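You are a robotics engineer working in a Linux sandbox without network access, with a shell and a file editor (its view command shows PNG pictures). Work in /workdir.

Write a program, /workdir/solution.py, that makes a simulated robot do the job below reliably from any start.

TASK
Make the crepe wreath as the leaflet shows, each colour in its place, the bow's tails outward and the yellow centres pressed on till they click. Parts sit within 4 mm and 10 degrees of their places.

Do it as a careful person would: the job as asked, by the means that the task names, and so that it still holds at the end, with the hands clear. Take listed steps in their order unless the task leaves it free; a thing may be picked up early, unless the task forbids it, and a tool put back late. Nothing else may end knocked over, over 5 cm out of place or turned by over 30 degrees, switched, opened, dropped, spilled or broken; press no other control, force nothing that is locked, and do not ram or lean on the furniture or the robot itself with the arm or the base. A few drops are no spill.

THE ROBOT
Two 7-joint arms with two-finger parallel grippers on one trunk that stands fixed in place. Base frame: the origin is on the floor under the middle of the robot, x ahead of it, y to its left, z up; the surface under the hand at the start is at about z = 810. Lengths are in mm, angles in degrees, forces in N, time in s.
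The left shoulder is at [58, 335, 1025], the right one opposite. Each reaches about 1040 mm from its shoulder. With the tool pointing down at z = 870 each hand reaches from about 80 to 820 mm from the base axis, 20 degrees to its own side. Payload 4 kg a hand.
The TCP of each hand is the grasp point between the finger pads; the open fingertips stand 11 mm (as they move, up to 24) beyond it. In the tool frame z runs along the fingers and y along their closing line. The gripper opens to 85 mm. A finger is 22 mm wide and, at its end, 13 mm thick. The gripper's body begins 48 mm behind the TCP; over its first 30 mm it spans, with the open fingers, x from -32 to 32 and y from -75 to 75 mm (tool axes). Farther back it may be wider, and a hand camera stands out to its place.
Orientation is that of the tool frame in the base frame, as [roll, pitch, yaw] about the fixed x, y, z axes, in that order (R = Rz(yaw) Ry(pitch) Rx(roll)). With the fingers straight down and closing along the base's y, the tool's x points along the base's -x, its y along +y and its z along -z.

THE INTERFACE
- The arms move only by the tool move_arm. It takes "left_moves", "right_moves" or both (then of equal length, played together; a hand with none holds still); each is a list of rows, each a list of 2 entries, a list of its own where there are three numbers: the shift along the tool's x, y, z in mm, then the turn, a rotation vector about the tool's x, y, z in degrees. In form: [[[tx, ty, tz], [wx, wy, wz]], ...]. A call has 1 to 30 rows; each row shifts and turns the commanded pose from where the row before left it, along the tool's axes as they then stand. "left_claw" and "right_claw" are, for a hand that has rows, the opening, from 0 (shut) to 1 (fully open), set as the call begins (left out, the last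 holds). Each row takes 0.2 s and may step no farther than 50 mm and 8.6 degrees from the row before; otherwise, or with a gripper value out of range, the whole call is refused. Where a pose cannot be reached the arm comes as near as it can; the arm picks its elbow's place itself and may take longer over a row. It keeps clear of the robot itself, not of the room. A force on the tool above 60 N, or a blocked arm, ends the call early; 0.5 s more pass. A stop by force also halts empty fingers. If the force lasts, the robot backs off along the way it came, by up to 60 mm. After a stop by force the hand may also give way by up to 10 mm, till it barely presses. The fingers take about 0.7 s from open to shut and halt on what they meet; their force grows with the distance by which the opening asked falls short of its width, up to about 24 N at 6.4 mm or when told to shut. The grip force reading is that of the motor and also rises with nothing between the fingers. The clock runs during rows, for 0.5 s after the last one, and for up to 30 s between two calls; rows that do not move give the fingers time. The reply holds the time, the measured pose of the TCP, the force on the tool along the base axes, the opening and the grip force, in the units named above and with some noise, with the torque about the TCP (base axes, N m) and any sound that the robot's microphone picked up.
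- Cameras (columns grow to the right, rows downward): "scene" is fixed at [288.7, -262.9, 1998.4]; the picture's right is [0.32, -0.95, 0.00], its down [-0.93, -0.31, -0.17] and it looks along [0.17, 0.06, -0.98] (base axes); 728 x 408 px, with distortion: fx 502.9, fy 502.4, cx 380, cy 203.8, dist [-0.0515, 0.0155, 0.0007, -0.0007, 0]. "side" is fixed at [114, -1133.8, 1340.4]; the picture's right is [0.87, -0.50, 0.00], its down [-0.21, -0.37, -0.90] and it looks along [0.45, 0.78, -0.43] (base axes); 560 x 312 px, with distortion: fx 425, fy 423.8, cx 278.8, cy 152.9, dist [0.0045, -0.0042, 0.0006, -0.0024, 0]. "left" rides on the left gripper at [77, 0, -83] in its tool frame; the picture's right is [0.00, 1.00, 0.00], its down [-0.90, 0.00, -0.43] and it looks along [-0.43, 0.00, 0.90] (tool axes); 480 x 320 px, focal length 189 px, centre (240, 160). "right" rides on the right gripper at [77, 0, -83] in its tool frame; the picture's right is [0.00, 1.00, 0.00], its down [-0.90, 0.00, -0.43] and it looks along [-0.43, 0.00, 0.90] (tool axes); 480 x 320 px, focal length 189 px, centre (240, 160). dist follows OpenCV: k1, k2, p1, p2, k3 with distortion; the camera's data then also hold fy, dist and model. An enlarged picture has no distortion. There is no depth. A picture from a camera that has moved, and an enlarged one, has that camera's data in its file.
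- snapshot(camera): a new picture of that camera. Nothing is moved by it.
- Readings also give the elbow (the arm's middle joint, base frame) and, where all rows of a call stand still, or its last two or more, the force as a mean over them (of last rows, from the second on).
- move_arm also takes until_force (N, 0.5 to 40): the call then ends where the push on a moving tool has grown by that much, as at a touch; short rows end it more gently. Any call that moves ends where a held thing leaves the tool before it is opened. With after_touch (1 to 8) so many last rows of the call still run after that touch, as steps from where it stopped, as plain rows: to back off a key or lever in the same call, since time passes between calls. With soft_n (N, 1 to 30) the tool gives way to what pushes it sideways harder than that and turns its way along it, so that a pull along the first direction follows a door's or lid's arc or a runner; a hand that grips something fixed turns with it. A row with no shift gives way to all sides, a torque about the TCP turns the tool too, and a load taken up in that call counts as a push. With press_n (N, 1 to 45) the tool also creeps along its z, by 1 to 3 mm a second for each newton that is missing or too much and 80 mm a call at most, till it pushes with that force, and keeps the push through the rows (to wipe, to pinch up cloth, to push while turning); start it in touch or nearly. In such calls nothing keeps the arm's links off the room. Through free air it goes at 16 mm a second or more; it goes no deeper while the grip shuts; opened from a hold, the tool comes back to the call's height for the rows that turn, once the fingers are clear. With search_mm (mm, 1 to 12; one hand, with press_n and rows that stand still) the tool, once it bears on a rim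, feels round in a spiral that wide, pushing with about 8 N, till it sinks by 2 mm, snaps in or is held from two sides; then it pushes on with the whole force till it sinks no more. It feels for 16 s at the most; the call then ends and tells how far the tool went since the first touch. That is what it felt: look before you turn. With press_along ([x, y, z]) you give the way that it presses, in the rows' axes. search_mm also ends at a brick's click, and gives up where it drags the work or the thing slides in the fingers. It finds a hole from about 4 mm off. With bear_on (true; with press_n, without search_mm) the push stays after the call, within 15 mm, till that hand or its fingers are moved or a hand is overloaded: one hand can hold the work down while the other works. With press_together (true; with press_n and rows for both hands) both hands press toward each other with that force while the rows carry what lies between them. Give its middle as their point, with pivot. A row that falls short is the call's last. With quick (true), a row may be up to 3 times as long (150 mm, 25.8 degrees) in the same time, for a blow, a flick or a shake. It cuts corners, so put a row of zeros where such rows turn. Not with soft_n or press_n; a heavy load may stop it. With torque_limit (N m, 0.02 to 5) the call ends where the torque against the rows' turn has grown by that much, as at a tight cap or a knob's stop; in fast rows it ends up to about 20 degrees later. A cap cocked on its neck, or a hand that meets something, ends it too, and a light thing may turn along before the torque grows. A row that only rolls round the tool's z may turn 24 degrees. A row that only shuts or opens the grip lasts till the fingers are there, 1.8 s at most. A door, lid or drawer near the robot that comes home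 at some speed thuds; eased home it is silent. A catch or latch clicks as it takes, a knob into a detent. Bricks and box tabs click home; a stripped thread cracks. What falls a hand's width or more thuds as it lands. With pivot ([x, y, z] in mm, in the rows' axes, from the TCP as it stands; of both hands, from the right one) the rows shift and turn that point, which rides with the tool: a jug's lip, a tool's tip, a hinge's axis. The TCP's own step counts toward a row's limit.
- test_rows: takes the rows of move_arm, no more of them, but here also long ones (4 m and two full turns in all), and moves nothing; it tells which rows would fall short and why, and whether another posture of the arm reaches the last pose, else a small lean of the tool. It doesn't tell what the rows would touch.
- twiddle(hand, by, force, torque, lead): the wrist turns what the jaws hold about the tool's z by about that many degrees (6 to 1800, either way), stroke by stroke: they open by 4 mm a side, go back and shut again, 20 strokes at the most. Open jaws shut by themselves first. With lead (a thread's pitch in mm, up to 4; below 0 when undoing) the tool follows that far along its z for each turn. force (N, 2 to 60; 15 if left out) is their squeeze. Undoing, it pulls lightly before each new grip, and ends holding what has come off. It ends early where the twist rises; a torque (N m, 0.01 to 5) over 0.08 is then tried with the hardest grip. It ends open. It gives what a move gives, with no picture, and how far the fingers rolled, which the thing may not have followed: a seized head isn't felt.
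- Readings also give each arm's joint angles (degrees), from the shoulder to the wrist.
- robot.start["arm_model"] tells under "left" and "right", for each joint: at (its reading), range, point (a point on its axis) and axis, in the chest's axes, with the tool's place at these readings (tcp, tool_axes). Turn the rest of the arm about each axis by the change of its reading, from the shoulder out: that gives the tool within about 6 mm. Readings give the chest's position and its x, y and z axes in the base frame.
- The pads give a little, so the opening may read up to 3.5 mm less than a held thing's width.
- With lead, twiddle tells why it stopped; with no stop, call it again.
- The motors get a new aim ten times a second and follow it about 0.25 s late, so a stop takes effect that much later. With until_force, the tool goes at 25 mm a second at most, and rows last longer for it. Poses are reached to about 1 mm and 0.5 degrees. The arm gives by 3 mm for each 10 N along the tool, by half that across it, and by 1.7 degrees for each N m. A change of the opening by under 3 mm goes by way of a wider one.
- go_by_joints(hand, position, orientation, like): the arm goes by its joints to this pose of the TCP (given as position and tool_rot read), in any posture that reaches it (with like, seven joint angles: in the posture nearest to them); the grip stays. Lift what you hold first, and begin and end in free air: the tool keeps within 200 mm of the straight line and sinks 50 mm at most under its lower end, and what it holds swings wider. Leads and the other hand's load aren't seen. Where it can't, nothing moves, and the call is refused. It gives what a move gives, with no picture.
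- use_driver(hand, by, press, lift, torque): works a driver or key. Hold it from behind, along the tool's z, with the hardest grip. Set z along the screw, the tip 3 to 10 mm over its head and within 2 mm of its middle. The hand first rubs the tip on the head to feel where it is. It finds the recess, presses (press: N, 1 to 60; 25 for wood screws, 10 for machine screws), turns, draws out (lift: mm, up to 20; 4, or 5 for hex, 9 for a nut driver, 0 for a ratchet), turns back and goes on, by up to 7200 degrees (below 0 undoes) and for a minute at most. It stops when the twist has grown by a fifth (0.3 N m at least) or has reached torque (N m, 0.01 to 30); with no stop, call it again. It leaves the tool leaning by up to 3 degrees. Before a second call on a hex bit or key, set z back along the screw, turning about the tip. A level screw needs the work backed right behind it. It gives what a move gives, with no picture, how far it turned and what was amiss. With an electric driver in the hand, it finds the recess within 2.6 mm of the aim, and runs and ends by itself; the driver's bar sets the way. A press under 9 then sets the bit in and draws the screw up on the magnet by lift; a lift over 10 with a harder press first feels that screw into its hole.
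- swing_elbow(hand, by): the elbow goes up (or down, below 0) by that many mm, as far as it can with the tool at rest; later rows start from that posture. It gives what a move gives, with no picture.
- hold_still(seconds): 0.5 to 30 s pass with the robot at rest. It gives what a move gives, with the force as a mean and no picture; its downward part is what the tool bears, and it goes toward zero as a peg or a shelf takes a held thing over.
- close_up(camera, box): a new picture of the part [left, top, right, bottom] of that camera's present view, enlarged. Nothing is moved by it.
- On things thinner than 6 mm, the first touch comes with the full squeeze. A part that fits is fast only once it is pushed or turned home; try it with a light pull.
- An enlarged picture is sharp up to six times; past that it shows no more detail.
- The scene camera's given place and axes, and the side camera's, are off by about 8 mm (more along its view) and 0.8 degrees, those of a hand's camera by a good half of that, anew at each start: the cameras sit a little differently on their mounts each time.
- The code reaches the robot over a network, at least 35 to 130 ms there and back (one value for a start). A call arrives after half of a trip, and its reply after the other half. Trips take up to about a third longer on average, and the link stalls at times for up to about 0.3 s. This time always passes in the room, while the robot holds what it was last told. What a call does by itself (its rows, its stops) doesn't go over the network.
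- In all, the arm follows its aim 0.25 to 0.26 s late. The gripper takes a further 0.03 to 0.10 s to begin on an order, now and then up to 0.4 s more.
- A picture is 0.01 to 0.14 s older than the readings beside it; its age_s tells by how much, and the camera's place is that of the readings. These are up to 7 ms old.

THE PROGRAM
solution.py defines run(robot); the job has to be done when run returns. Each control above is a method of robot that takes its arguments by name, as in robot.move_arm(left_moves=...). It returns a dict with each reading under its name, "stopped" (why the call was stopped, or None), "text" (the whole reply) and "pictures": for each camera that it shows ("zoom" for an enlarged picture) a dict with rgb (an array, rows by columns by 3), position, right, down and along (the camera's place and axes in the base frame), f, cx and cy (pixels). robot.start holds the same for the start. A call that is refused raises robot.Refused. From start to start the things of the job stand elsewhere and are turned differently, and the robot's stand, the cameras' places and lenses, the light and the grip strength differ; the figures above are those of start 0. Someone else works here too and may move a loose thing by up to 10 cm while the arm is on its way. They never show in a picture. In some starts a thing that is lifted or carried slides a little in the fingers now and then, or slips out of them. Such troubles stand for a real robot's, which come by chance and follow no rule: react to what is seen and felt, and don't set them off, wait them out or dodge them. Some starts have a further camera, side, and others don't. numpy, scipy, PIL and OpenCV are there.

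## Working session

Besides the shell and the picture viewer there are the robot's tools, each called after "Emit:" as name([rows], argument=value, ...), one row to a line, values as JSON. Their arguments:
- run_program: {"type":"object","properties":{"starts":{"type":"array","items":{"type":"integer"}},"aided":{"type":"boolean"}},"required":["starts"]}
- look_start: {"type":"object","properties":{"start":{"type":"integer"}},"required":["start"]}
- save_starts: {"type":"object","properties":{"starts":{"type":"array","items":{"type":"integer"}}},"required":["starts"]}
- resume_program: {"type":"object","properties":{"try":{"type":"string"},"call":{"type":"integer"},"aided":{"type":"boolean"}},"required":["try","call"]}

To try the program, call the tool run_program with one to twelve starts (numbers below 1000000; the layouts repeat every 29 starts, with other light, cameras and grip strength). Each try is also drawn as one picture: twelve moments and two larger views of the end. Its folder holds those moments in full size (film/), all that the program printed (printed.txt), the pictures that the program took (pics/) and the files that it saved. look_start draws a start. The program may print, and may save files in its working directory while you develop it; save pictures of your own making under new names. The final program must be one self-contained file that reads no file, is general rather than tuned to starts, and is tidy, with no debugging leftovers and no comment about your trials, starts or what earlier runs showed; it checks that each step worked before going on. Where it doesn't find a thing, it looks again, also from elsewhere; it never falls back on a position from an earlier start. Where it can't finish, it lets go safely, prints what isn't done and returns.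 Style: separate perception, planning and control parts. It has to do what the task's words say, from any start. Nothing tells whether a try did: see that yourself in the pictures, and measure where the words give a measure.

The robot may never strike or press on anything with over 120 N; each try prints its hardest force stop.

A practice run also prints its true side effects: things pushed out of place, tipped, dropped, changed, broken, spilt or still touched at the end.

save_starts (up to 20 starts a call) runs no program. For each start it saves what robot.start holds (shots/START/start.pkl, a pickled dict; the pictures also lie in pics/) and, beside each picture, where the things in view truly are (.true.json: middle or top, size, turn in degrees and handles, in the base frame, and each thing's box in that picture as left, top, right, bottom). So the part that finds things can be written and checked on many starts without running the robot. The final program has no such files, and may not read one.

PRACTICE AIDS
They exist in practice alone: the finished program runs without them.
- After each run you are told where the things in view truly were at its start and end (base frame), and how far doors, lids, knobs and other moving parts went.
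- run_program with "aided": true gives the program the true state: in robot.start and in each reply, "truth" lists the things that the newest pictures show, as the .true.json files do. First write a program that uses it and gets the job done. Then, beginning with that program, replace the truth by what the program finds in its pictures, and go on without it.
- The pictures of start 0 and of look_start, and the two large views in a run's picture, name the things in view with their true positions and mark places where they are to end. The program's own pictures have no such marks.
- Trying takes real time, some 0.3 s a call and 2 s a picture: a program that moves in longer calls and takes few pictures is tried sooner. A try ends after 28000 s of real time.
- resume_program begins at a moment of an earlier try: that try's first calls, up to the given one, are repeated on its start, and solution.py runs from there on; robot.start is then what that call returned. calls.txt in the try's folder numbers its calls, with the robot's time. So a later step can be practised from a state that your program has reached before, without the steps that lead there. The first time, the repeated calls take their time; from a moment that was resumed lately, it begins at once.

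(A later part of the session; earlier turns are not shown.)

View /workdir/m.png

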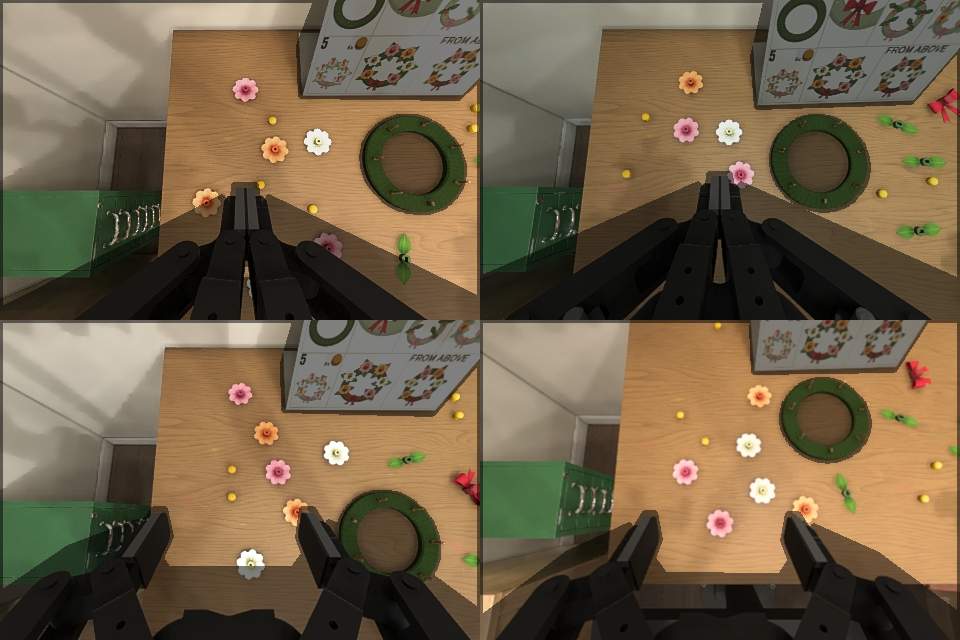

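```bash
cd /workdir; ls; cat dev.py; cat src/a_common.py; cat src/b_shapes.py
```

```text
_all.py
ba.pkl
ba.py
ba2.pkl
ba2.py
base.py
base2.py
col.py
dev.py
e1.py
e2.py
fing.pkl
fing.py
geo.py
m.png
meas.py
mont.py
mounts.pkl
mounts.py
pics
runs
shots
solution.py
src
start0
t1.py
t2.py
t3.py
t4.py
t5.py
t6.py
t7.py
tr.py
tri.py
tune.py
tune2.py
vis.py
import glob,pickle,os,sys
_src=''.join(open(f).read() for f in sorted(glob.glob('/workdir/src/[a-y]_*.py')))
open('/workdir/_all.py','w').write(_src)
from _all import *
np.set_printoptions(suppress=True,precision=2,linewidth=200)
def load(f): return pickle.load(open(f+'.pkl','rb'))
def show(view,shape,pose,s=2,col=(0,255,255),im=None):
    if im is None: im=cv2.resize(view.rgb.astype(np.uint8),None,fx=s,fy=s,interpolation=cv2.INTER_CUBIC)
    P,_=visible_edges(view,shape,pose)
    for u in view.project(pose@P)*s: cv2.circle(im,(int(u[0]),int(u[1])),1,col,-1)
    return im
def sheet(ims,cols,out='/workdir/m.png',w=None):
    ims=list(ims)
    if w: ims=[cv2.resize(i,(w,w*i.shape[0]//i.shape[1]),interpolation=cv2.INTER_AREA) for i in ims]
    while len(ims)%cols: ims.append(ims[0]*0)
    cv2.imwrite(out,np.vstack([np.hstack(ims[i:i+cols]) for i in range(0,len(ims),cols)])[...,::-1])
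"""Makes the crepe wreath: bow, leaves, blooms and centres, in the leaflet's order.

The file has five parts: geometry, shapes, perception, planning and control; the job at its
end joins them. Lengths are in mm, angles in degrees, forces in N.
"""
from dataclasses import dataclass, field, replace
from itertools import product

import cv2
import numpy as np
from scipy.optimize import least_squares
from scipy.spatial.transform import Rotation


# ======================================================================================
# Geometry
# ======================================================================================

UP = np.array([0.0, 0.0, 1.0])
TABLE_Z = 810.0


def wrap(angle, period=360.0):
    return (angle + period / 2) % period - period / 2


def bearing(vector):
    return np.degrees(np.arctan2(vector[1], vector[0]))


def toward(angle):
    return np.array([np.cos(np.radians(angle)), np.sin(np.radians(angle)), 0.0])


def unit(vectors):
    return vectors / (np.linalg.norm(vectors, axis=-1, keepdims=True) + 1e-12)


def apart(a, b):
    """Distance between points, seen from above."""
    return np.linalg.norm(np.asarray(a)[..., :2] - np.asarray(b)[..., :2], axis=-1)


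def turn(vector):
    return Rotation.from_rotvec(vector, degrees=True).as_matrix()


def turn_vector(matrix):
    return Rotation.from_matrix(matrix).as_rotvec(degrees=True)


def grid(*axes):
    return np.stack(np.meshgrid(*axes, indexing="ij"), -1).reshape(-1, len(axes)).astype(float)


def span(reach, step):
    return np.arange(-round(reach / step), round(reach / step) + 1) * step


class Pose:
    """A rigid frame; `@` chains it with another frame or maps points out of it."""

    def __init__(self, p=(0, 0, 0), R=np.eye(3)):
        self.p, self.R = np.array(p, float), np.array(R, float)

    @staticmethod
    def level(p, yaw):
        return Pose(p, turn(yaw * UP))

    def __matmul__(self, other):
        if isinstance(other, Pose):
            return Pose(self @ other.p, self.R @ other.R)
        return np.asarray(other, float) @ self.R.T + self.p

    def inverse(self):
        return Pose(-self.p @ self.R, self.R.T)

    def shifted(self, by):
        return Pose(self.p + by, self.R)

    def nudged(self, by):
        """Shifted by by[:3] and turned in place by by[3:], both along the outer axes."""
        return Pose(self.p + by[:3], turn(by[3:]) @ self.R)

    @property
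    def yaw(self):
        return bearing(self.R[:, 0])

    @property
    def lean(self):
        return np.degrees(np.arccos(np.clip(self.R[2, 2], -1, 1)))


# ======================================================================================
# Shapes
# ======================================================================================

# Colours, as the logarithms of red, green and blue over those of the table top.
WOOD = (0.0, 0.0, 0.0)
RING_GREEN, LEAF_GREEN, HUB_GREEN = (-0.58, -0.08, -0.38), (-0.5, 0.08, -0.36), (-0.7, -0.25, -0.3)
RED, YELLOW = (0.12, -0.9, -0.32), (0.24, 0.25, -0.42)


@dataclass
class Piece:
    """A polygon, or the corners of a convex solid. A shape lists its pieces bottom to top."""
    points: np.ndarray
    colour: tuple = None
    solid: bool = False
    sharp: bool = True


def placed(shape, pose):
    return [replace(piece, points=pose @ piece.points) for piece in shape]


def circle(radius, z, corners=32):
    return np.array([radius * toward(a) + z * UP for a in np.arange(corners) * 360 / corners])


def oblong(x, y, z):
    return np.array([[x, y, z], [-x, y, z], [-x, -y, z], [x, -y, z]], float)


def lathe(profile, colour, corners=32):
    return Piece(np.vstack([circle(radius, z, corners) for radius, z in profile]), colour, True)


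def block(layers, colour):
    return Piece(np.vstack([oblong(*layer) for layer in layers]), colour, True)


def mirrored(points):
    return np.array(points, float) * [1, -1, 1]


def bow_shape():
    """The knot stands on the origin and the tails point along x."""
    tail = np.array([(11, 2.4, 1), (56.3, 15.3, 1), (46.6, 21, 0.8), (49.6, 31.9, 1), (8.9, 10.1, 1)])
    rim = np.array([(4.9, 9.1, 6.9), (5.7, 11, 8.3), (14.4, 34.5, 15), (16.8, 41.3, 11),
                    (17, 41.9, 6.5), (15.2, 37.4, 0)])
    loop = np.vstack([rim, rim * [-1, 1, 1]])
    return [Piece(tail, RED), Piece(mirrored(tail), RED),
            Piece(loop, RED, True), Piece(mirrored(loop), RED, True),
            block([(11, 8.9, 0), (10.7, 8.9, 18.8), (8.4, 8.6, 19.3)], RED)]


def leaf_shape():
    side = [(10, 5.8, 0.2), (15, 10.5, 1.1), (20, 13.5, 1.8), (25, 15.2, 2.3), (30, 15.6, 2.8),
            (36, 14.5, 3.1), (43, 11.2, 3.2), (50, 6.2, 2.6), (56.5, 0, 2.2)]
    blade = np.vstack([side, mirrored(side)[-2::-1]])
    return [Piece(blade, LEAF_GREEN), Piece(blade * [-1, 1, 1], LEAF_GREEN),
            lathe([(10.05, 0), (10.05, 8.8)], HUB_GREEN),
            Piece(circle(10.05, 8.8)), Piece(oblong(6, 4, 8.8))]


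def bloom_shape(petal_colour, core_colour):
    side = [(35.1, 0, 6.3), (33.5, 2.7, 5.9), (33.5, 5.6, 7.1), (30.1, 7.7, 7.1), (27.3, 9.9, 7.3),
            (25.5, 10.5, 7)]
    petal = np.vstack([mirrored(side)[-2:0:-1], side])
    return [Piece(np.vstack([petal @ turn(45 * k * UP).T for k in range(8)]), petal_colour),
            Piece(circle(14, 4), core_colour, sharp=False),
            Piece(circle(7.93, 12.5)), Piece(circle(3.42, 12.5))]


def centre_shape():
    return [lathe([(10.42, 0), (10.55, 8.5), (10.4, 9.65), (7.2, 12.2), (4, 13.5)], YELLOW)]


def pin_shape(start):
    return [lathe([(3, start), (3, 27.8), (1.6, 30)], WOOD, 16)]


RING_TOP, RING_RADIUS, PEG_CIRCLE, PEGS = 14.0, 120.0, 100.0, 7
RING = [lathe([(RING_RADIUS, 0), (RING_RADIUS, 10.9), (117.1, 13.9)], RING_GREEN, 96),
        Piece(circle(80, 11), WOOD, sharp=False)]
KEY = [block([(5.55, 3.55, 0), (5.55, 3.55, 10.2), (4.5, 2.5, 12.5)], WOOD),
       Piece(oblong(4.5, 2.5, 12.5))]
FOOT = [block([(5.5, 3.5, 0), (5.5, 3.5, 6), (4.5, 2.6, 8.3)], WOOD)]


@dataclass(eq=False)
class Kind:
    name: str
    shape: list
    radius: float       # of its whole outline
    height: float
    symmetry: float     # the turn after which it looks the same; 0 for a round part
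    hub: float          # the width at which it is gripped
    tip_height: float   # how far above its base the fingertips grip it
    seat: float         # the height of its base over the ring's top, once it is on
    press: float        # the force that brings it home

    @property
    def turns(self):
        return np.arange(0, self.symmetry, 15) if self.symmetry > 45 else [0]


def bloom(colour, petal_colour, core_colour):
    return Kind(f"{colour} bloom", bloom_shape(petal_colour, core_colour), 35, 13, 45, 15.9, 6.4, 9, 8)


BOW = Kind("bow", bow_shape(), 59, 21, 360, 22.2, 4, 0, 8)
LEAF = Kind("leaf pair", leaf_shape(), 57, 9, 180, 20.1, 1.2, 0, 8)
WHITE = bloom("white", (0.37, 0.6, 0.92), (0.2, 0.42, 0.55))
PINK = bloom("pink", (0.36, 0.26, 0.68), (0.05, -0.42, 0.15))
ORANGE = bloom("orange", (0.37, 0.26, 0.15), (0.16, -0.24, -0.36))
CENTRE = Kind("yellow centre", centre_shape(), 10.5, 14, 0, 20.5, 1.5, 22.2, 16)
BLOOMS = (PINK, WHITE, ORANGE)
KINDS = (BOW, LEAF, *BLOOMS, CENTRE)

# The leaflet's steps, as (kind, peg). Peg 0 is the short key; the rest count anticlockwise.
STEPS = ([(BOW, 0)] + [(LEAF, peg) for peg in range(1, PEGS)]
         + [(BLOOMS[(peg - 1) % 3], peg) for peg in range(1, PEGS)]
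         + [(CENTRE, peg) for peg in range(1, PEGS)])


def peg_pose(peg):
    """The foot of a peg in the ring's frame, x pointing outward."""
    angle = peg * 360 / PEGS
    return Pose.level(PEG_CIRCLE * toward(angle) + RING_TOP * UP, angle)


def peg_height(peg):
    return 30.0 if peg else 12.5


def seat_pose(kind, peg):
    """Where a part belongs in the ring's frame. Petals line up with the bow, leaves with the peg."""
    foot = peg_pose(peg)
    return Pose.level(foot.p + kind.seat * UP, 0 if kind in BLOOMS else foot.yaw)


def wreath_shape(mounted):
    """The ring with its pegs and the parts, given as (kind, peg), that are on it."""
    parts, pegs = [], []
    for kind, peg in sorted(mounted, key=lambda step: step[0].seat + step[0].height):
        parts += placed(kind.shape, seat_pose(kind, peg))
    for peg in range(PEGS):
        stack = max((kind.seat + kind.height for kind, on in mounted if on == peg), default=0)
        if not stack:
            pegs += placed(FOOT + pin_shape(8.3) if peg else KEY, peg_pose(peg))
        elif stack < peg_height(peg):
            pegs += placed(pin_shape(stack), peg_pose(peg))
    return RING + parts + pegs


# The leaflet's card leans back from its lower edge, which lies along y through the origin.
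CARD_WIDTH, CARD_BACK, CARD_TOP = 422.0, 153.0, 263.0
CARD_STAND = grid([0, 1], [-CARD_WIDTH / 2, CARD_WIDTH / 2], [0, CARD_TOP])
CARD_STAND[:, 0] = np.where(CARD_STAND[:, 0] + CARD_STAND[:, 2] > 0, CARD_BACK, 0)

FINGER_WIDTH, FINGER_REACH = 22.0, 24.1


def finger_reach(opening):
    """How far beyond the TCP the fingertips stand."""
    return np.interp(opening, [0, 21, 42, 65, 85], [23.9, FINGER_REACH, 22.4, 18, 11.5])


def gripper_solids(opening):
    """What the hand's own camera sees of the gripper, in the tool's frame."""
    tip, inner = finger_reach(opening), opening / 2
    finger = grid([-11.5, 11.5], [inner, inner + 7.5], [tip, tip - 38])
    link = np.vstack([grid([-20, 20], [inner + 3, inner + 24], [tip - 41]),
                      grid([-8, 8], [inner + 14], [tip - 8]),
                      grid([-20, 20], [6, 75], [-58])])
    return [finger, link, mirrored(finger), mirrored(link), grid([-20, 30], [-35, 35], [-48, -62])]


# Straight edges on one side of the fully open gripper, in the tool's frame, as their two ends.
GRIPPER_EDGES = np.array([
    [10.81, -49.51, -24.61, 10.83, -49.43, 5.09], [10.86, -44.34, -24.69, 10.93, -44.27, 4.87],
    [11.05, -48.30, -26.16, 11.14, -44.58, -26.21], [10.00, -49.42, 9.42, 9.59, -44.28, 9.87],
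    [5.88, -42.88, 11.74, -4.54, -42.88, 11.73], [-11.47, -42.98, 6.16, -11.30, -42.89, -24.96],
    [-11.53, -45.73, -25.67, -11.89, -43.53, -25.39], [16.76, -30.27, -47.98, 16.97, -22.94, -56.55],
    [10.14, -14.92, -48.16, 10.11, -8.36, -48.16], [10.13, -7.25, -48.34, 10.16, -1.89, -49.75],
    [9.66, -15.54, -49.35, 7.32, -16.13, -51.56], [7.01, -56.24, -21.39, 6.56, -56.55, -11.38],
]).reshape(-1, 2, 3)
```

```bash
cd /workdir; cat src/c_view.py; cat src/d_spot.py
```

```text
# ======================================================================================
# Perception
# ======================================================================================

CAMERA = Pose([77, 0, -83], np.array([[0, -0.90246, -0.43077], [1, 0, 0], [0, -0.43077, 0.90246]]))


class View:
    """A picture, the pose of its camera, and the solids that block part of it."""

    def __init__(self, picture, camera, blockers=()):
        self.rgb = picture["rgb"].astype(np.float32)
        self.focal, self.middle = picture["f"], np.array([picture["cx"], picture["cy"]])
        self.camera = camera
        self.smooth = cv2.GaussianBlur(self.rgb, (0, 0), 0.7)
        self.open = np.zeros(self.rgb.shape[:2], np.uint8)
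        self.open[3:-3, 3:-3] = 1
        for solid in blockers:
            self.cover(self.open, solid[self.outline(solid)], 3)

    def project(self, points):
        q = (points - self.camera.p) @ self.camera.R
        return np.clip(self.middle + self.focal * q[..., :2] / np.maximum(q[..., 2:], 1), -9e3, 9e3)

    def pixel_size(self, point):
        return np.linalg.norm(point - self.camera.p) / self.focal

    def outline(self, solid):
        return cv2.convexHull(self.project(solid).astype(np.float32), returnPoints=False).ravel()

    def cover(self, mask, polygon, rim):
        corners = [np.round(self.project(polygon) - 0.5).astype(np.int32)]
        cv2.fillPoly(mask, corners, 0)
        cv2.polylines(mask, corners, True, 0, rim)

    def normals(self, points, tangents):
        pixels = self.project(points)
        along = unit(self.project(points + 0.1 * tangents) - pixels)
        return pixels, along[:, ::-1] * [1, -1]


def sample(image, pixels):
    """The image's values at a two-dimensional array of pixel places; zero outside it."""
    places = (pixels - 0.5).astype(np.float32)
    return cv2.remap(image, places[..., 0], places[..., 1], cv2.INTER_LINEAR)


# ---- Edges ---------------------------------------------------------------------------

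def visible_edges(view, shape, pose, spacing=5.0):
    """Points and tangents, in the shape's frame, along the edges that the view should show."""
    mask, points, tangents = view.open.copy(), [np.zeros((0, 3))], [np.zeros((0, 3))]
    for piece in reversed(shape):
        corners = piece.points
        if piece.solid:
            corners = corners[view.outline(pose @ corners)]
        if piece.sharp:
            loop = np.vstack([corners, corners[:1]]) if len(corners) > 2 else corners
            pixels = view.project(pose @ loop)
            run = np.r_[0, np.cumsum(np.linalg.norm(np.diff(pixels, axis=0), axis=1))]
            at = np.arange(spacing / 2, run[-1], spacing)
            spots = np.stack([np.interp(at, run, loop[:, i]) for i in range(3)], 1)
            seen = sample(mask, view.project(pose @ spots)[None])[0] > 0 if len(at) else []
            points.append(spots[seen])
            tangents.append(unit(np.diff(loop, axis=0))[np.searchsorted(run, at) - 1][seen])
        if len(corners) > 2:
            view.cover(mask, pose @ corners, 3)
    return np.vstack(points), np.vstack(tangents)


def edge_field(view, blur):
    image = cv2.GaussianBlur(np.log(view.rgb + 25), (0, 0), blur)
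    return [cv2.Sobel(image, -1, dx, 1 - dx) * blur / 8 for dx in (1, 0)]


def edge_scores(view, slopes, points, tangents, shifts):
    """For each shift, how well the picture's gradients run across the shifted edges."""
    normals = view.normals(points, tangents)[1].astype(np.float32)
    nx, ny = normals[:, :1], normals[:, 1:]
    scores = []
    for chunk in np.array_split(shifts, len(shifts) // 2000 + 1):
        pixels = view.project(points + chunk[:, None])
        gx, gy = sample(slopes[0], pixels), sample(slopes[1], pixels)
        across = np.linalg.norm(gx * nx + gy * ny, axis=2)
        along = np.linalg.norm(gx * ny - gy * nx, axis=2)
        scores.append(np.tanh((across - along) / 0.1).mean(1))
    return np.concatenate(scores)


def edge_search(view, shape, pose, shifts, turns=((0, 0, 0),), blur=2.0):
    """The best of the poses that the given shifts and turns reach."""
    slopes, best = edge_field(view, blur), (-1.0, pose)
    for by in turns:
        turned = pose.nudged(np.r_[0, 0, 0, by])
        points, tangents = visible_edges(view, shape, turned, 8.0)
        if len(points) >= 8:
            scores = edge_scores(view, slopes, turned @ points, tangents @ turned.R.T, shifts)
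            if scores.max() > best[0]:
                best = scores.max(), turned.shifted(shifts[scores.argmax()])
    return best[1]


def nearest_edges(view, pixels, normals, reach):
    """Where the colour steps across each normal, and a weight for how clear the step is."""
    steps = span(reach + 2, 0.5)
    colours = sample(view.smooth, pixels[:, None] + steps[:, None] * normals[:, None])
    colours = cv2.GaussianBlur(colours, (7, 1), 1.6, borderType=cv2.BORDER_REPLICATE)
    slope = np.linalg.norm(colours[:, 2:] - colours[:, :-2], axis=2)
    before, here, after = slope[:, :-2], slope[:, 1:-1], slope[:, 2:]
    steps = steps[2:-2]
    merit = np.sqrt(here) * np.exp(-(steps / reach) ** 2) * (here >= before) * (here > after)
    best = np.arange(len(pixels)), merit.argmax(1)
    bend = np.minimum(before - 2 * here + after, -1e-6)[best]
    offset = steps[best[1]] + np.clip(0.25 * (before - after)[best] / bend, -0.5, 0.5)
    return pixels + offset[:, None] * normals, np.minimum(here[best] / 10, 1) * (merit[best] > 0)


ON_TABLE = np.array([20, 20, 1e-3, 1e-3, 1e-3, 20])


def edge_fit(views, shape, pose, slack=ON_TABLE):
    """Refines a pose on the pictures' edges; slack says how freely each of its six axes may move.

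    Returns the pose and, for each view, the share of expected edges that were found there.
    """
    change = np.zeros(6)
    for reach in (5.0, 3.0, 2.0):
        now, found = pose.nudged(change * slack), []
        for view in views:
            points, tangents = visible_edges(view, shape, now)
            if len(points) < 8:
                return pose, [0.0] * len(views)
            pixels, normals = view.normals(now @ points, tangents @ now.R.T)
            found.append((view, points, normals, *nearest_edges(view, pixels, normals, reach)))

        def misses(change):
            now = pose.nudged(change * slack)
            return [((view.project(now @ points) - edges) * normals).sum(1)
                    for view, points, normals, edges, _ in found]

        def residuals(change):
            miss = np.concatenate(misses(change)) / (reach / 4)
            weight = np.concatenate([item[-1] for item in found])
            return np.r_[weight * np.sign(miss) * np.sqrt(np.log1p(miss ** 2)), change]

        change = least_squares(residuals, change, method="lm", max_nfev=80).x
    shares = [np.mean((abs(miss) < 1.2) & (item[-1] > 0.5))
              for miss, item in zip(misses(change), found)]
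    return pose.nudged(change * slack), shares


def camera_mount(picture):
    """The hand camera's true pose in the tool's frame, from a picture of the open gripper."""
    view = View(picture, CAMERA)
    shape = [Piece(ends) for ends in np.vstack([GRIPPER_EDGES, mirrored(GRIPPER_EDGES)])]
    pose = edge_search(view, shape, Pose(), grid(*[span(16, 1)] * 3), blur=3)
    pose = edge_search(view, shape, pose, grid(*[span(1.5, 0.3)] * 3), blur=1.5)
    pose, (share,) = edge_fit([view], shape, pose, np.array([20, 20, 20, 1, 1, 1]))
    return pose.inverse() @ CAMERA, share


# ---- Colours -------------------------------------------------------------------------

def table_colour(view):
    pixels = view.smooth[view.open > 0]
    red, green, blue = np.log(pixels + 10).T
    brown = (abs(red - blue - 0.7) < 0.35) & (abs(red - green - 0.22) < 0.2) & (green > 4.1)
    return np.median(pixels[brown] if brown.any() else pixels, axis=0)


def tones(log_colours):
    """Red over green, green over blue, and brightness."""
    return (log_colours @ [[1, 0, 0], [-1, 1, 0.6], [0, -1, 0]]).astype(np.float32)


def bareness(tone):
    """1 for the table's hue, falling to 0 for any other."""
    return np.exp(-(tone[..., :2] ** 2).sum(-1) / 0.15 ** 2)


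class Chart:
    """A view redrawn from straight above, in tones relative to the table's."""

    STEP = 2.5

    def __init__(self, view, middle, reach, z):
        xs, ys = middle[0] + span(reach[0], self.STEP), middle[1] + span(reach[1], self.STEP)
        self.places = grid(xs, ys, [z]).reshape(len(xs), len(ys), 3)
        pixels, self.table = view.project(self.places), table_colour(view)
        self.seen = (sample(view.open, pixels) > 0).astype(np.float32)
        self.tone = tones(np.log((sample(view.smooth, pixels) + 10) / (self.table + 10)))
        bare = bareness(self.tone) * self.seen
        light, weight = (cv2.GaussianBlur(image, (0, 0), 16) for image in (bare * self.tone[..., 2], bare))
        self.tone[..., 2] -= light / (weight + 0.02)
        self.tone *= self.seen[..., None]
        self.foreign = self.seen - bare

    def painting(self, shape, yaw):
        """The shape's expected tones from above, and the margin of table around it."""
        fine = 4
        half = int(max(apart(piece.points, UP).max() for piece in shape) / self.STEP) + 7
        image = np.zeros((fine * (2 * half + 1),) * 2 + (3,), np.float32)
        for piece in placed(shape, Pose.level((0, 0, 0), yaw)):
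            if piece.colour is not None:
                corners = ((piece.points[:, 1::-1] / self.STEP + half + 0.5) * fine).astype(np.int32)
                colour = np.minimum(piece.colour, np.log(265 / (self.table + 10)))
                cv2.fillPoly(image, [cv2.convexHull(corners) if piece.solid else corners],
                             tones(colour).tolist())
        image = cv2.GaussianBlur(cv2.resize(image, (2 * half + 1,) * 2, interpolation=cv2.INTER_AREA),
                                 (0, 0), 0.9)
        size = np.linalg.norm(image, axis=2)
        outside = cv2.distanceTransform((size < 0.2 * size.max()).astype(np.uint8), cv2.DIST_L2, 3)
        return image, (outside < 5).astype(np.float32), ((outside >= 2) & (outside < 5)).astype(np.float32)

    def spot(self, shape, turns, least, least_seen=0.8):
        """Places where the shape's colours show, as (score, pose); a perfect match scores 1."""
        def correlate(image, kernel):
            return cv2.filter2D(image, -1, kernel, borderType=cv2.BORDER_CONSTANT)

        scores, energy = [], (self.tone ** 2).sum(2)
        for yaw in turns:
            image, window, margin = self.painting(shape, yaw)
            power = (image ** 2).sum(2)
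            shown = correlate(self.seen, power)
            match = sum(correlate(self.tone[..., i], image[..., i]) for i in range(3))
            score = 2 * match / (shown + correlate(energy, window) + 1e-3)
            score -= 0.3 * correlate(self.foreign, margin / margin.sum())
            scores.append(score * (shown > least_seen * power.sum()))
        best, which = np.max(scores, axis=0), np.argmax(scores, axis=0)
        peaks = np.argwhere((best >= cv2.dilate(best, np.ones((9, 9)))) & (best > least))
        return sorted(((best[i, j], Pose.level([*self.places[i, j, :2], TABLE_Z], turns[which[i, j]]))
                       for i, j in peaks), key=lambda found: -found[0])


def find_leaflet(views):
    """The pose of the card: pale inside its lower corners, with table just outside them."""
    def probes(gap):
        across = np.linspace(-200, 200, 15)
        front = grid([-gap], across, [0]) if gap > 0 else grid([-gap / 2], across, [3 - gap * 0.87])
        sides = [(z * CARD_BACK / CARD_TOP, side * (CARD_WIDTH / 2 + gap), z)
                 for z in (8, 20, 32, 44, 56) for side in (-1, 1)]
        return np.vstack([front, sides])

    points = np.vstack([probes(12), probes(-12), probes(-40)])
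    signs = np.repeat([1, -0.5, -0.5], len(points) // 3) * 3 / len(points)
    maps = []
    for view in views:
        bare = bareness(tones(np.log((view.smooth + 10) / (table_colour(view) + 10))))
        maps.append(cv2.GaussianBlur((bare - 0.5) * view.open, (0, 0), 1.5))
    best = -1.0, Pose([750, -150, TABLE_Z])
    for shifts, turns in ((grid(span(320, 10), span(450, 12), [0]), span(30, 5)),
                          (grid(span(14, 2), span(18, 3), [0]), span(4, 1))):
        start = best[1]
        for yaw in turns:
            pose = Pose.level(start.p, start.yaw + yaw)
            places = (pose @ points) + shifts[:, None]
            scores = np.mean([sample(image, view.project(places)) @ signs
                              for view, image in zip(views, maps)], axis=0)
            if scores.max() > best[0]:
                best = scores.max(), pose.shifted(shifts[scores.argmax()])
    return best


WORK_MIDDLE, WORK_REACH = (620, -150), (520, 850)


def find_parts(views, least=0.55):
    """Every part that the views show lying flat, as (score, kind, pose), best first."""
    seen = []
    for view in views:
        chart = Chart(view, WORK_MIDDLE, WORK_REACH, TABLE_Z + 6)
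        seen += [(score, kind, pose) for kind in KINDS
                 for score, pose in chart.spot(kind.shape, kind.turns, least)]
    found = []
    for score, kind, pose in sorted(seen, key=lambda item: -item[0]):
        if all(apart(pose.p, other.p) > 0.45 * (kind.radius + rival.radius) + 5 for _, rival, other in found):
            found.append((score, kind, pose))
    return found
```

```bash
cd /workdir; cat base2.py; cat e1.py; cat e2.py; cat t7.py; cat tr.py
```

```text
import numpy as np, time, pickle, builtins
from scipy.spatial.transform import Rotation as Rot
from PIL import Image
np.set_printoptions(suppress=True,precision=2,linewidth=200)
def rpy(v): return Rot.from_euler('xyz',v,degrees=True).as_matrix()
def att(head=0.,tilt=0.):
    return Rot.from_euler('z',head,degrees=True).as_matrix()@np.diag([1.,-1,-1])@Rot.from_euler('y',tilt,degrees=True).as_matrix()
SH={'left':np.array([58,335,1025.]),'right':np.array([58,-335,1025.])}
def wrap(a): return (a+180)%360-180
CAM=np.array([77,0,-83.]);AL=np.array([-0.4307,0,0.9024]);DN=np.array([-0.9024,0,-0.4307])
Z=[[0,0,0],[0,0,0]]
def print(*a):
    with open('log.txt','a') as f: builtins.print(*a,file=f)
def save(pic,name):
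    Image.fromarray(pic['rgb']).save(name+'.png'); pickle.dump(pic,open(name+'.pkl','wb'))
class Arm:
    def __init__(s,robot,h):
        s.r=robot;s.h=h;s.upd(robot.start);s.cp=s.p.copy();s.cR=s.R.copy();s.vp=.25;s.vr=.04;s.head,s.tilt=s.ht()
    def upd(s,o):
        s.o=o;s.p=np.array(o[s.h+'_position'],float);s.R=rpy(o[s.h+'_tool_rot']);s.w=o[s.h+'_grip_width']
    def az(s,p): d=np.array(p[:2])-SH[s.h][:2]; return np.degrees(np.arctan2(d[1],d[0]))
    def ht(s):
        y=s.cR[:,1];head=np.degrees(np.arctan2(y[0],-y[1]));f=np.array([np.cos(np.radians(head)),np.sin(np.radians(head)),0])
        return head,np.degrees(np.arctan2(s.cR[:,2]@f,-s.cR[2,2]))
    def go(s,p=None,head=None,tilt=None,claw=None,step=45,still=0,tag='',**kw):
        turn=head is not None or tilt is not None
        if head is not None: s.head=head
        if tilt is not None: s.tilt=tilt
        rows=[];far=0
        if p is not None:
            p=np.array(p,float);h0,t0=s.ht();a0=s.az(s.cp);a1=s.az(p)
            dh=wrap(s.head-a1)-wrap(h0-a0)+a1-a0
            if abs(wrap(dh))<3 or not turn: dh=wrap(dh)
            far=np.linalg.norm(p-s.cp)
            n=int(max(1,np.ceil(far/step),np.ceil(np.hypot(dh,s.tilt-t0)/8)));d=(p-s.cp)/n
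            for i in range(1,n+1):
                Rn=att(h0+dh*i/n,t0+(s.tilt-t0)*i/n) if turn else s.cR
                rows.append([(s.cR.T@d).tolist(),Rot.from_matrix(s.cR.T@Rn).as_rotvec(degrees=True).tolist()]);s.cR=Rn
            s.cp=p.copy()
        rows+=[Z]*still
        while rows:
            a={s.h+'_moves':rows[:30]};rows=rows[30:]
            if claw is not None:a[s.h+'_claw']=claw
            o=s.r.move_arm(**a,**kw)
            if o['stopped']:break
        s.upd(o);err=s.p-s.cp;rot=Rot.from_matrix(s.R@s.cR.T).as_rotvec(degrees=True)
        if o['stopped'] or 'press_n' in kw or np.linalg.norm(err)>6: s.cp=s.p.copy();s.vp=.25
        elif far>1:
            s.vp+=far**2*s.vr*(np.pi/180)**2;k=s.vp/(s.vp+.25);s.vp*=1-k;s.cp=s.cp+k*err
            if turn: s.vr+=.001;k=s.vr/(s.vr+.04);s.vr*=1-k;s.cR=Rot.from_rotvec(k*rot,degrees=True).as_matrix()@s.cR
        extra={k:v for k,v in o.items() if not k.startswith(('left','right','chest','truth','pictures','text','clock','stopped'))}
        print(tag,s.h[0],s.p,round(s.head),round(s.tilt),'err',err,rot,'F',o[s.h+'_contact_force'],'T',o[s.h+'_wrist_torque'],'w',s.w,o[s.h+'_grasp_force'],o['stopped'],o['clock'],extra or '')
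        return o
    def snap(s,name):
        z=s.r.snapshot(camera=s.h);p=z['pictures'][s.h];p.update(tp=s.p,tR=s.R,w=s.w,truth=z.get('truth'));save(p,name);return p
    def zoom(s,P,half,name):
        c=s.R.T@(np.array(P,float)-s.p)-CAM
        z=c@AL;u=240+188.8*c[1]/z;v=160+188.8*(c@DN)/z
        w=min(240,max(40,half*188.8/z*1.5));h=w/1.5
        u=np.clip(u,w,480-w);v=np.clip(v,h,320-h)
        z=s.r.close_up(camera=s.h,box=[int(u-w),int(v-h),int(u+w),int(v+h)])
        p=z['pictures']['zoom'];p.update(tp=s.p,tR=s.R,w=s.w,truth=z.get('truth'));save(p,name);return p
def U(a): return np.array([np.cos(np.radians(a)),np.sin(np.radians(a)),0])
UP=np.array([0,0,1.])
def things(pic,key): return [t for t in pic['truth'] if key in t['name']]
def run(robot):
    L=Arm(robot,'left');A=Arm(robot,'right')
    L.go([280,480,1120],10,0)
    T=robot.start['truth'];ring=things(robot.start,'ring')[0]
    def peg(k): return np.array([*ring['centre'][:2],824.])+100*U(ring['yaw']-90+k*360/7),ring['yaw']-90+k*360/7
    def near(key,P): return min(things(robot.start,key),key=lambda t:np.linalg.norm(np.array(t['centre'])-P))
    def do(name,t,k,off,low,opening,seat,rel,sym):
        nonlocal ring
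        P=np.array([*t['centre'][:2],810.])+off*U(t['yaw'])
        Q,ry=peg(k)
        c=[(max(abs(wrap(t['yaw']+r-A.az(P))),abs(wrap(ry+r+s-A.az(Q)))),r,s) for r in rel for s in sym]
        _,r,s=min(c)
        A.go(P+UP*120,t['yaw']+r,0,claw=opening/85,still=2,tag=name)
        p=A.zoom(P,45,name+'_a');t=min(things(p,t['name']),key=lambda u:np.linalg.norm(np.array(u['centre'])-t['centre']));P=np.array([*t['centre'][:2],810.])+off*U(t['yaw'])
        A.go(P+UP*50,t['yaw']+r,0)
        A.go(P+UP*(24.1+low),step=3,until_force=3,still=0,tag='down')
        A.go(still=2);A.zoom(P+UP*8,45,name+'_b')
        A.go(claw=0,still=4,tag='grip');h=A.p[2]-810
        A.zoom(P+UP*8,45,name+'_c')
        A.go(A.cp+UP*80,still=2,tag='lift');A.zoom(A.p-UP*15,45,name+'_d')
        A.go(Q+UP*(h+60),ry+r+s,0,still=2);p=A.snap(name+'_e');ring=things(p,'ring')[0];print(ring);Q,ry=peg(k)
        top=13 if k==0 else 30
        A.go(Q+UP*(h+top+3),ry+r+s,0,still=2,tag='over');A.zoom(Q+UP*top,45,name+'_f')
        o=A.go(Q+UP*(h+seat-2),step=2,until_force=4,tag='insert');print('  gap',A.p[2]-824-h-seat);print(o['text'])
        A.go(still=3);A.zoom(Q+UP*(seat+8),45,name+'_g')
        o=A.go(still=8,press_n=8 if name!='centre' else 20,tag='press');print('  gap',A.p[2]-824-h-seat);print(o['text'])
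        A.go(still=3);A.zoom(Q+UP*(seat+8),45,name+'_h')
        A.go(claw=opening/85,still=3,tag='open')
        A.go(A.cp+UP*80,still=2);p=A.zoom(Q+UP*(seat+8),45,name+'_i');print(things(p,t['name']),things(p,'ring'))
    do('bow',near('bow',peg(0)[0]),0,-19.6,5,38,0,(90,-90),(0,))
    do('leaf',near('leaf',np.array([517,-345,814])),1,0,1.5,34,0,(0,180),(0,180))
    do('bloom',near('bloom',peg(1)[0]),1,0,5,26,9,range(0,360,45),range(0,360,45))
    do('centre',near('centre',peg(1)[0]),1,0,2,34,22,range(0,360,45),range(0,360,45))
def run(robot):
    L=Arm(robot,'left');R=Arm(robot,'right')
    T=robot.start['truth']
    ring=[t for t in T if t['name']=='wreath ring'][0]
    L.go([400,400,1180],0,25,claw=1)
    for A,sg in ((R,-1),(L,1)):
        A.go([440,sg*120,1190],0,35,claw=1,still=2);A.snap(f'{A.h}_sur0')
        for n,box in (('fa',[80,165,230,265]),('fb',[250,165,400,265]),('fc',[110,150,370,320])):
            p=robot.close_up(camera=A.h,box=box)['pictures']['zoom'];p.update(tp=A.p,tR=A.R,w=A.w);save(p,f'{A.h}_{n}')
        A.go([470,sg*120,1190],0,58,still=2);A.snap(f'{A.h}_sur3')
        if A is R: A.zoom([ring['centre'][0]+175,ring['centre'][1]-110,875],70,'panel')
        A.go([340,sg*170,1190],0,15,still=2);A.snap(f'{A.h}_sur1')
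        A.go([460,sg*520,1190],0,32,still=2);A.snap(f'{A.h}_sur2')
from dev import *
from tr import truth
import time
M=pickle.load(open('mounts.pkl','rb'))
def mount(st,h): c=M[st,h];return Pose(CAMERA.p+c[:3],CAMERA.R@turn(c[3:]))
def view(f,st,h,extra=()):
    p=load(f);T=Pose(p['tp'],p['tR']);v=View(p,T@mount(st,h),[T@s for s in gripper_solids(p['w'])]+list(extra));v.truth=p.get('truth');return v
NAME={'leaf pair':LEAF,'crepe bow':BOW,'small flower centre':CENTRE,'pink crepe bloom':PINK,'white crepe bloom':WHITE,'orange crepe bloom':ORANGE}
if __name__=='__main__':
  ims=[]
  for d in sorted(glob.glob('runs/009_start*')+glob.glob('runs/006_start*')):
    st=int(d.split('start')[1]);t0=time.time()
    if '009' in d:
      for h in ('left','right'):
        m,s=camera_mount(load(f'{d}/{h}_fc'));e=m.inverse()@mount(st,h)
        if s<.8 or abs(e.p).max()>.2: print(' mount',h,e.p,turn_vector(e.R),s)
    F=[(f[:-4],f.split('/')[-1].split('_')[0]) for f in sorted(glob.glob(d+'/*_sur?.pkl'))]
    t1=time.time();s,L=find_leaflet([view(f,st,h) for f,h in F if f[-1] in '03']);t2=time.time()
    V=[view(f,st,h,[L@CARD_STAND]) for f,h in F]
    R=max((r for v in V for r in Chart(v,WORK_MIDDLE,WORK_REACH,822).spot(RING,[0],.4,.6)),key=lambda r:r[0])
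    V=[view(f,st,h,[L@CARD_STAND,R[1]@RING[0].points]) for f,h in F]
    P=find_parts(V,.45);t3=time.time();T=truth(st);rt=[t for t in T if 'ring' in t['name']][0]
    print(d,'leaflet %.2f'%s,L.p[:2],round(L.yaw),'ring %.2f'%R[0],R[1].p[:2]-rt['centre'][:2],'t %.1f %.1f %.1f'%(t1-t0,t2-t1,t3-t2))
    out=[];em=0
    for k in KINDS:
        out.append(k.name[:3]+' '+' '.join('%d'%(s*100) for s,kk,p in P if kk is k))
    for t in T:
        if t['name'] in NAME:
            k=NAME[t['name']];c=np.array(t['centre'])-(19.6*toward(t['yaw']) if k is BOW else 0);e=min([apart(p.p,c) for s,kk,p in P if kk is k]+[999]);em=max(em,e)
    print('    ',' | '.join(out),'max err %.1f'%em)
    if len(ims)<4 and st in (8,24,5,10):
        im=V[0].rgb*(.5+.5*V[0].open[...,None]);ims.append(im.astype(np.uint8))
  sheet(ims,2)
import json,glob,pickle,numpy as np
def truth(i):
    out=[]
    for f in glob.glob(f'shots/{i}/pics/*.true.json'):
        for t in json.load(open(f))['things']:
            if not any(o['name']==t['name'] and o['centre']==t['centre'] for o in out): out.append(t)
    return out
if __name__=='__main__':
  for i in range(29):
    T=truth(i); s=pickle.load(open(f'shots/{i}/start.pkl','rb'))
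    print(i,list(s['pictures']),'scene',s['pictures']['scene']['position'],s['pictures']['scene']['rgb'].shape, s['pictures']['right']['rgb'].shape,s['pictures']['right']['f'], 'L',s['left_position'],s['left_tool_rot'],'R',s['right_position'],s['right_tool_rot'], s['chest position'])
    from collections import defaultdict
    d=defaultdict(list)
    for t in T: d[t['name']].append(t)
    for k in sorted(d): print('    ',k,d[k][0]['size'],d[k][0]['foot_top_z'],[(int(t['centre'][0]),int(t['centre'][1]),int(t['yaw'])) for t in d[k]])
```

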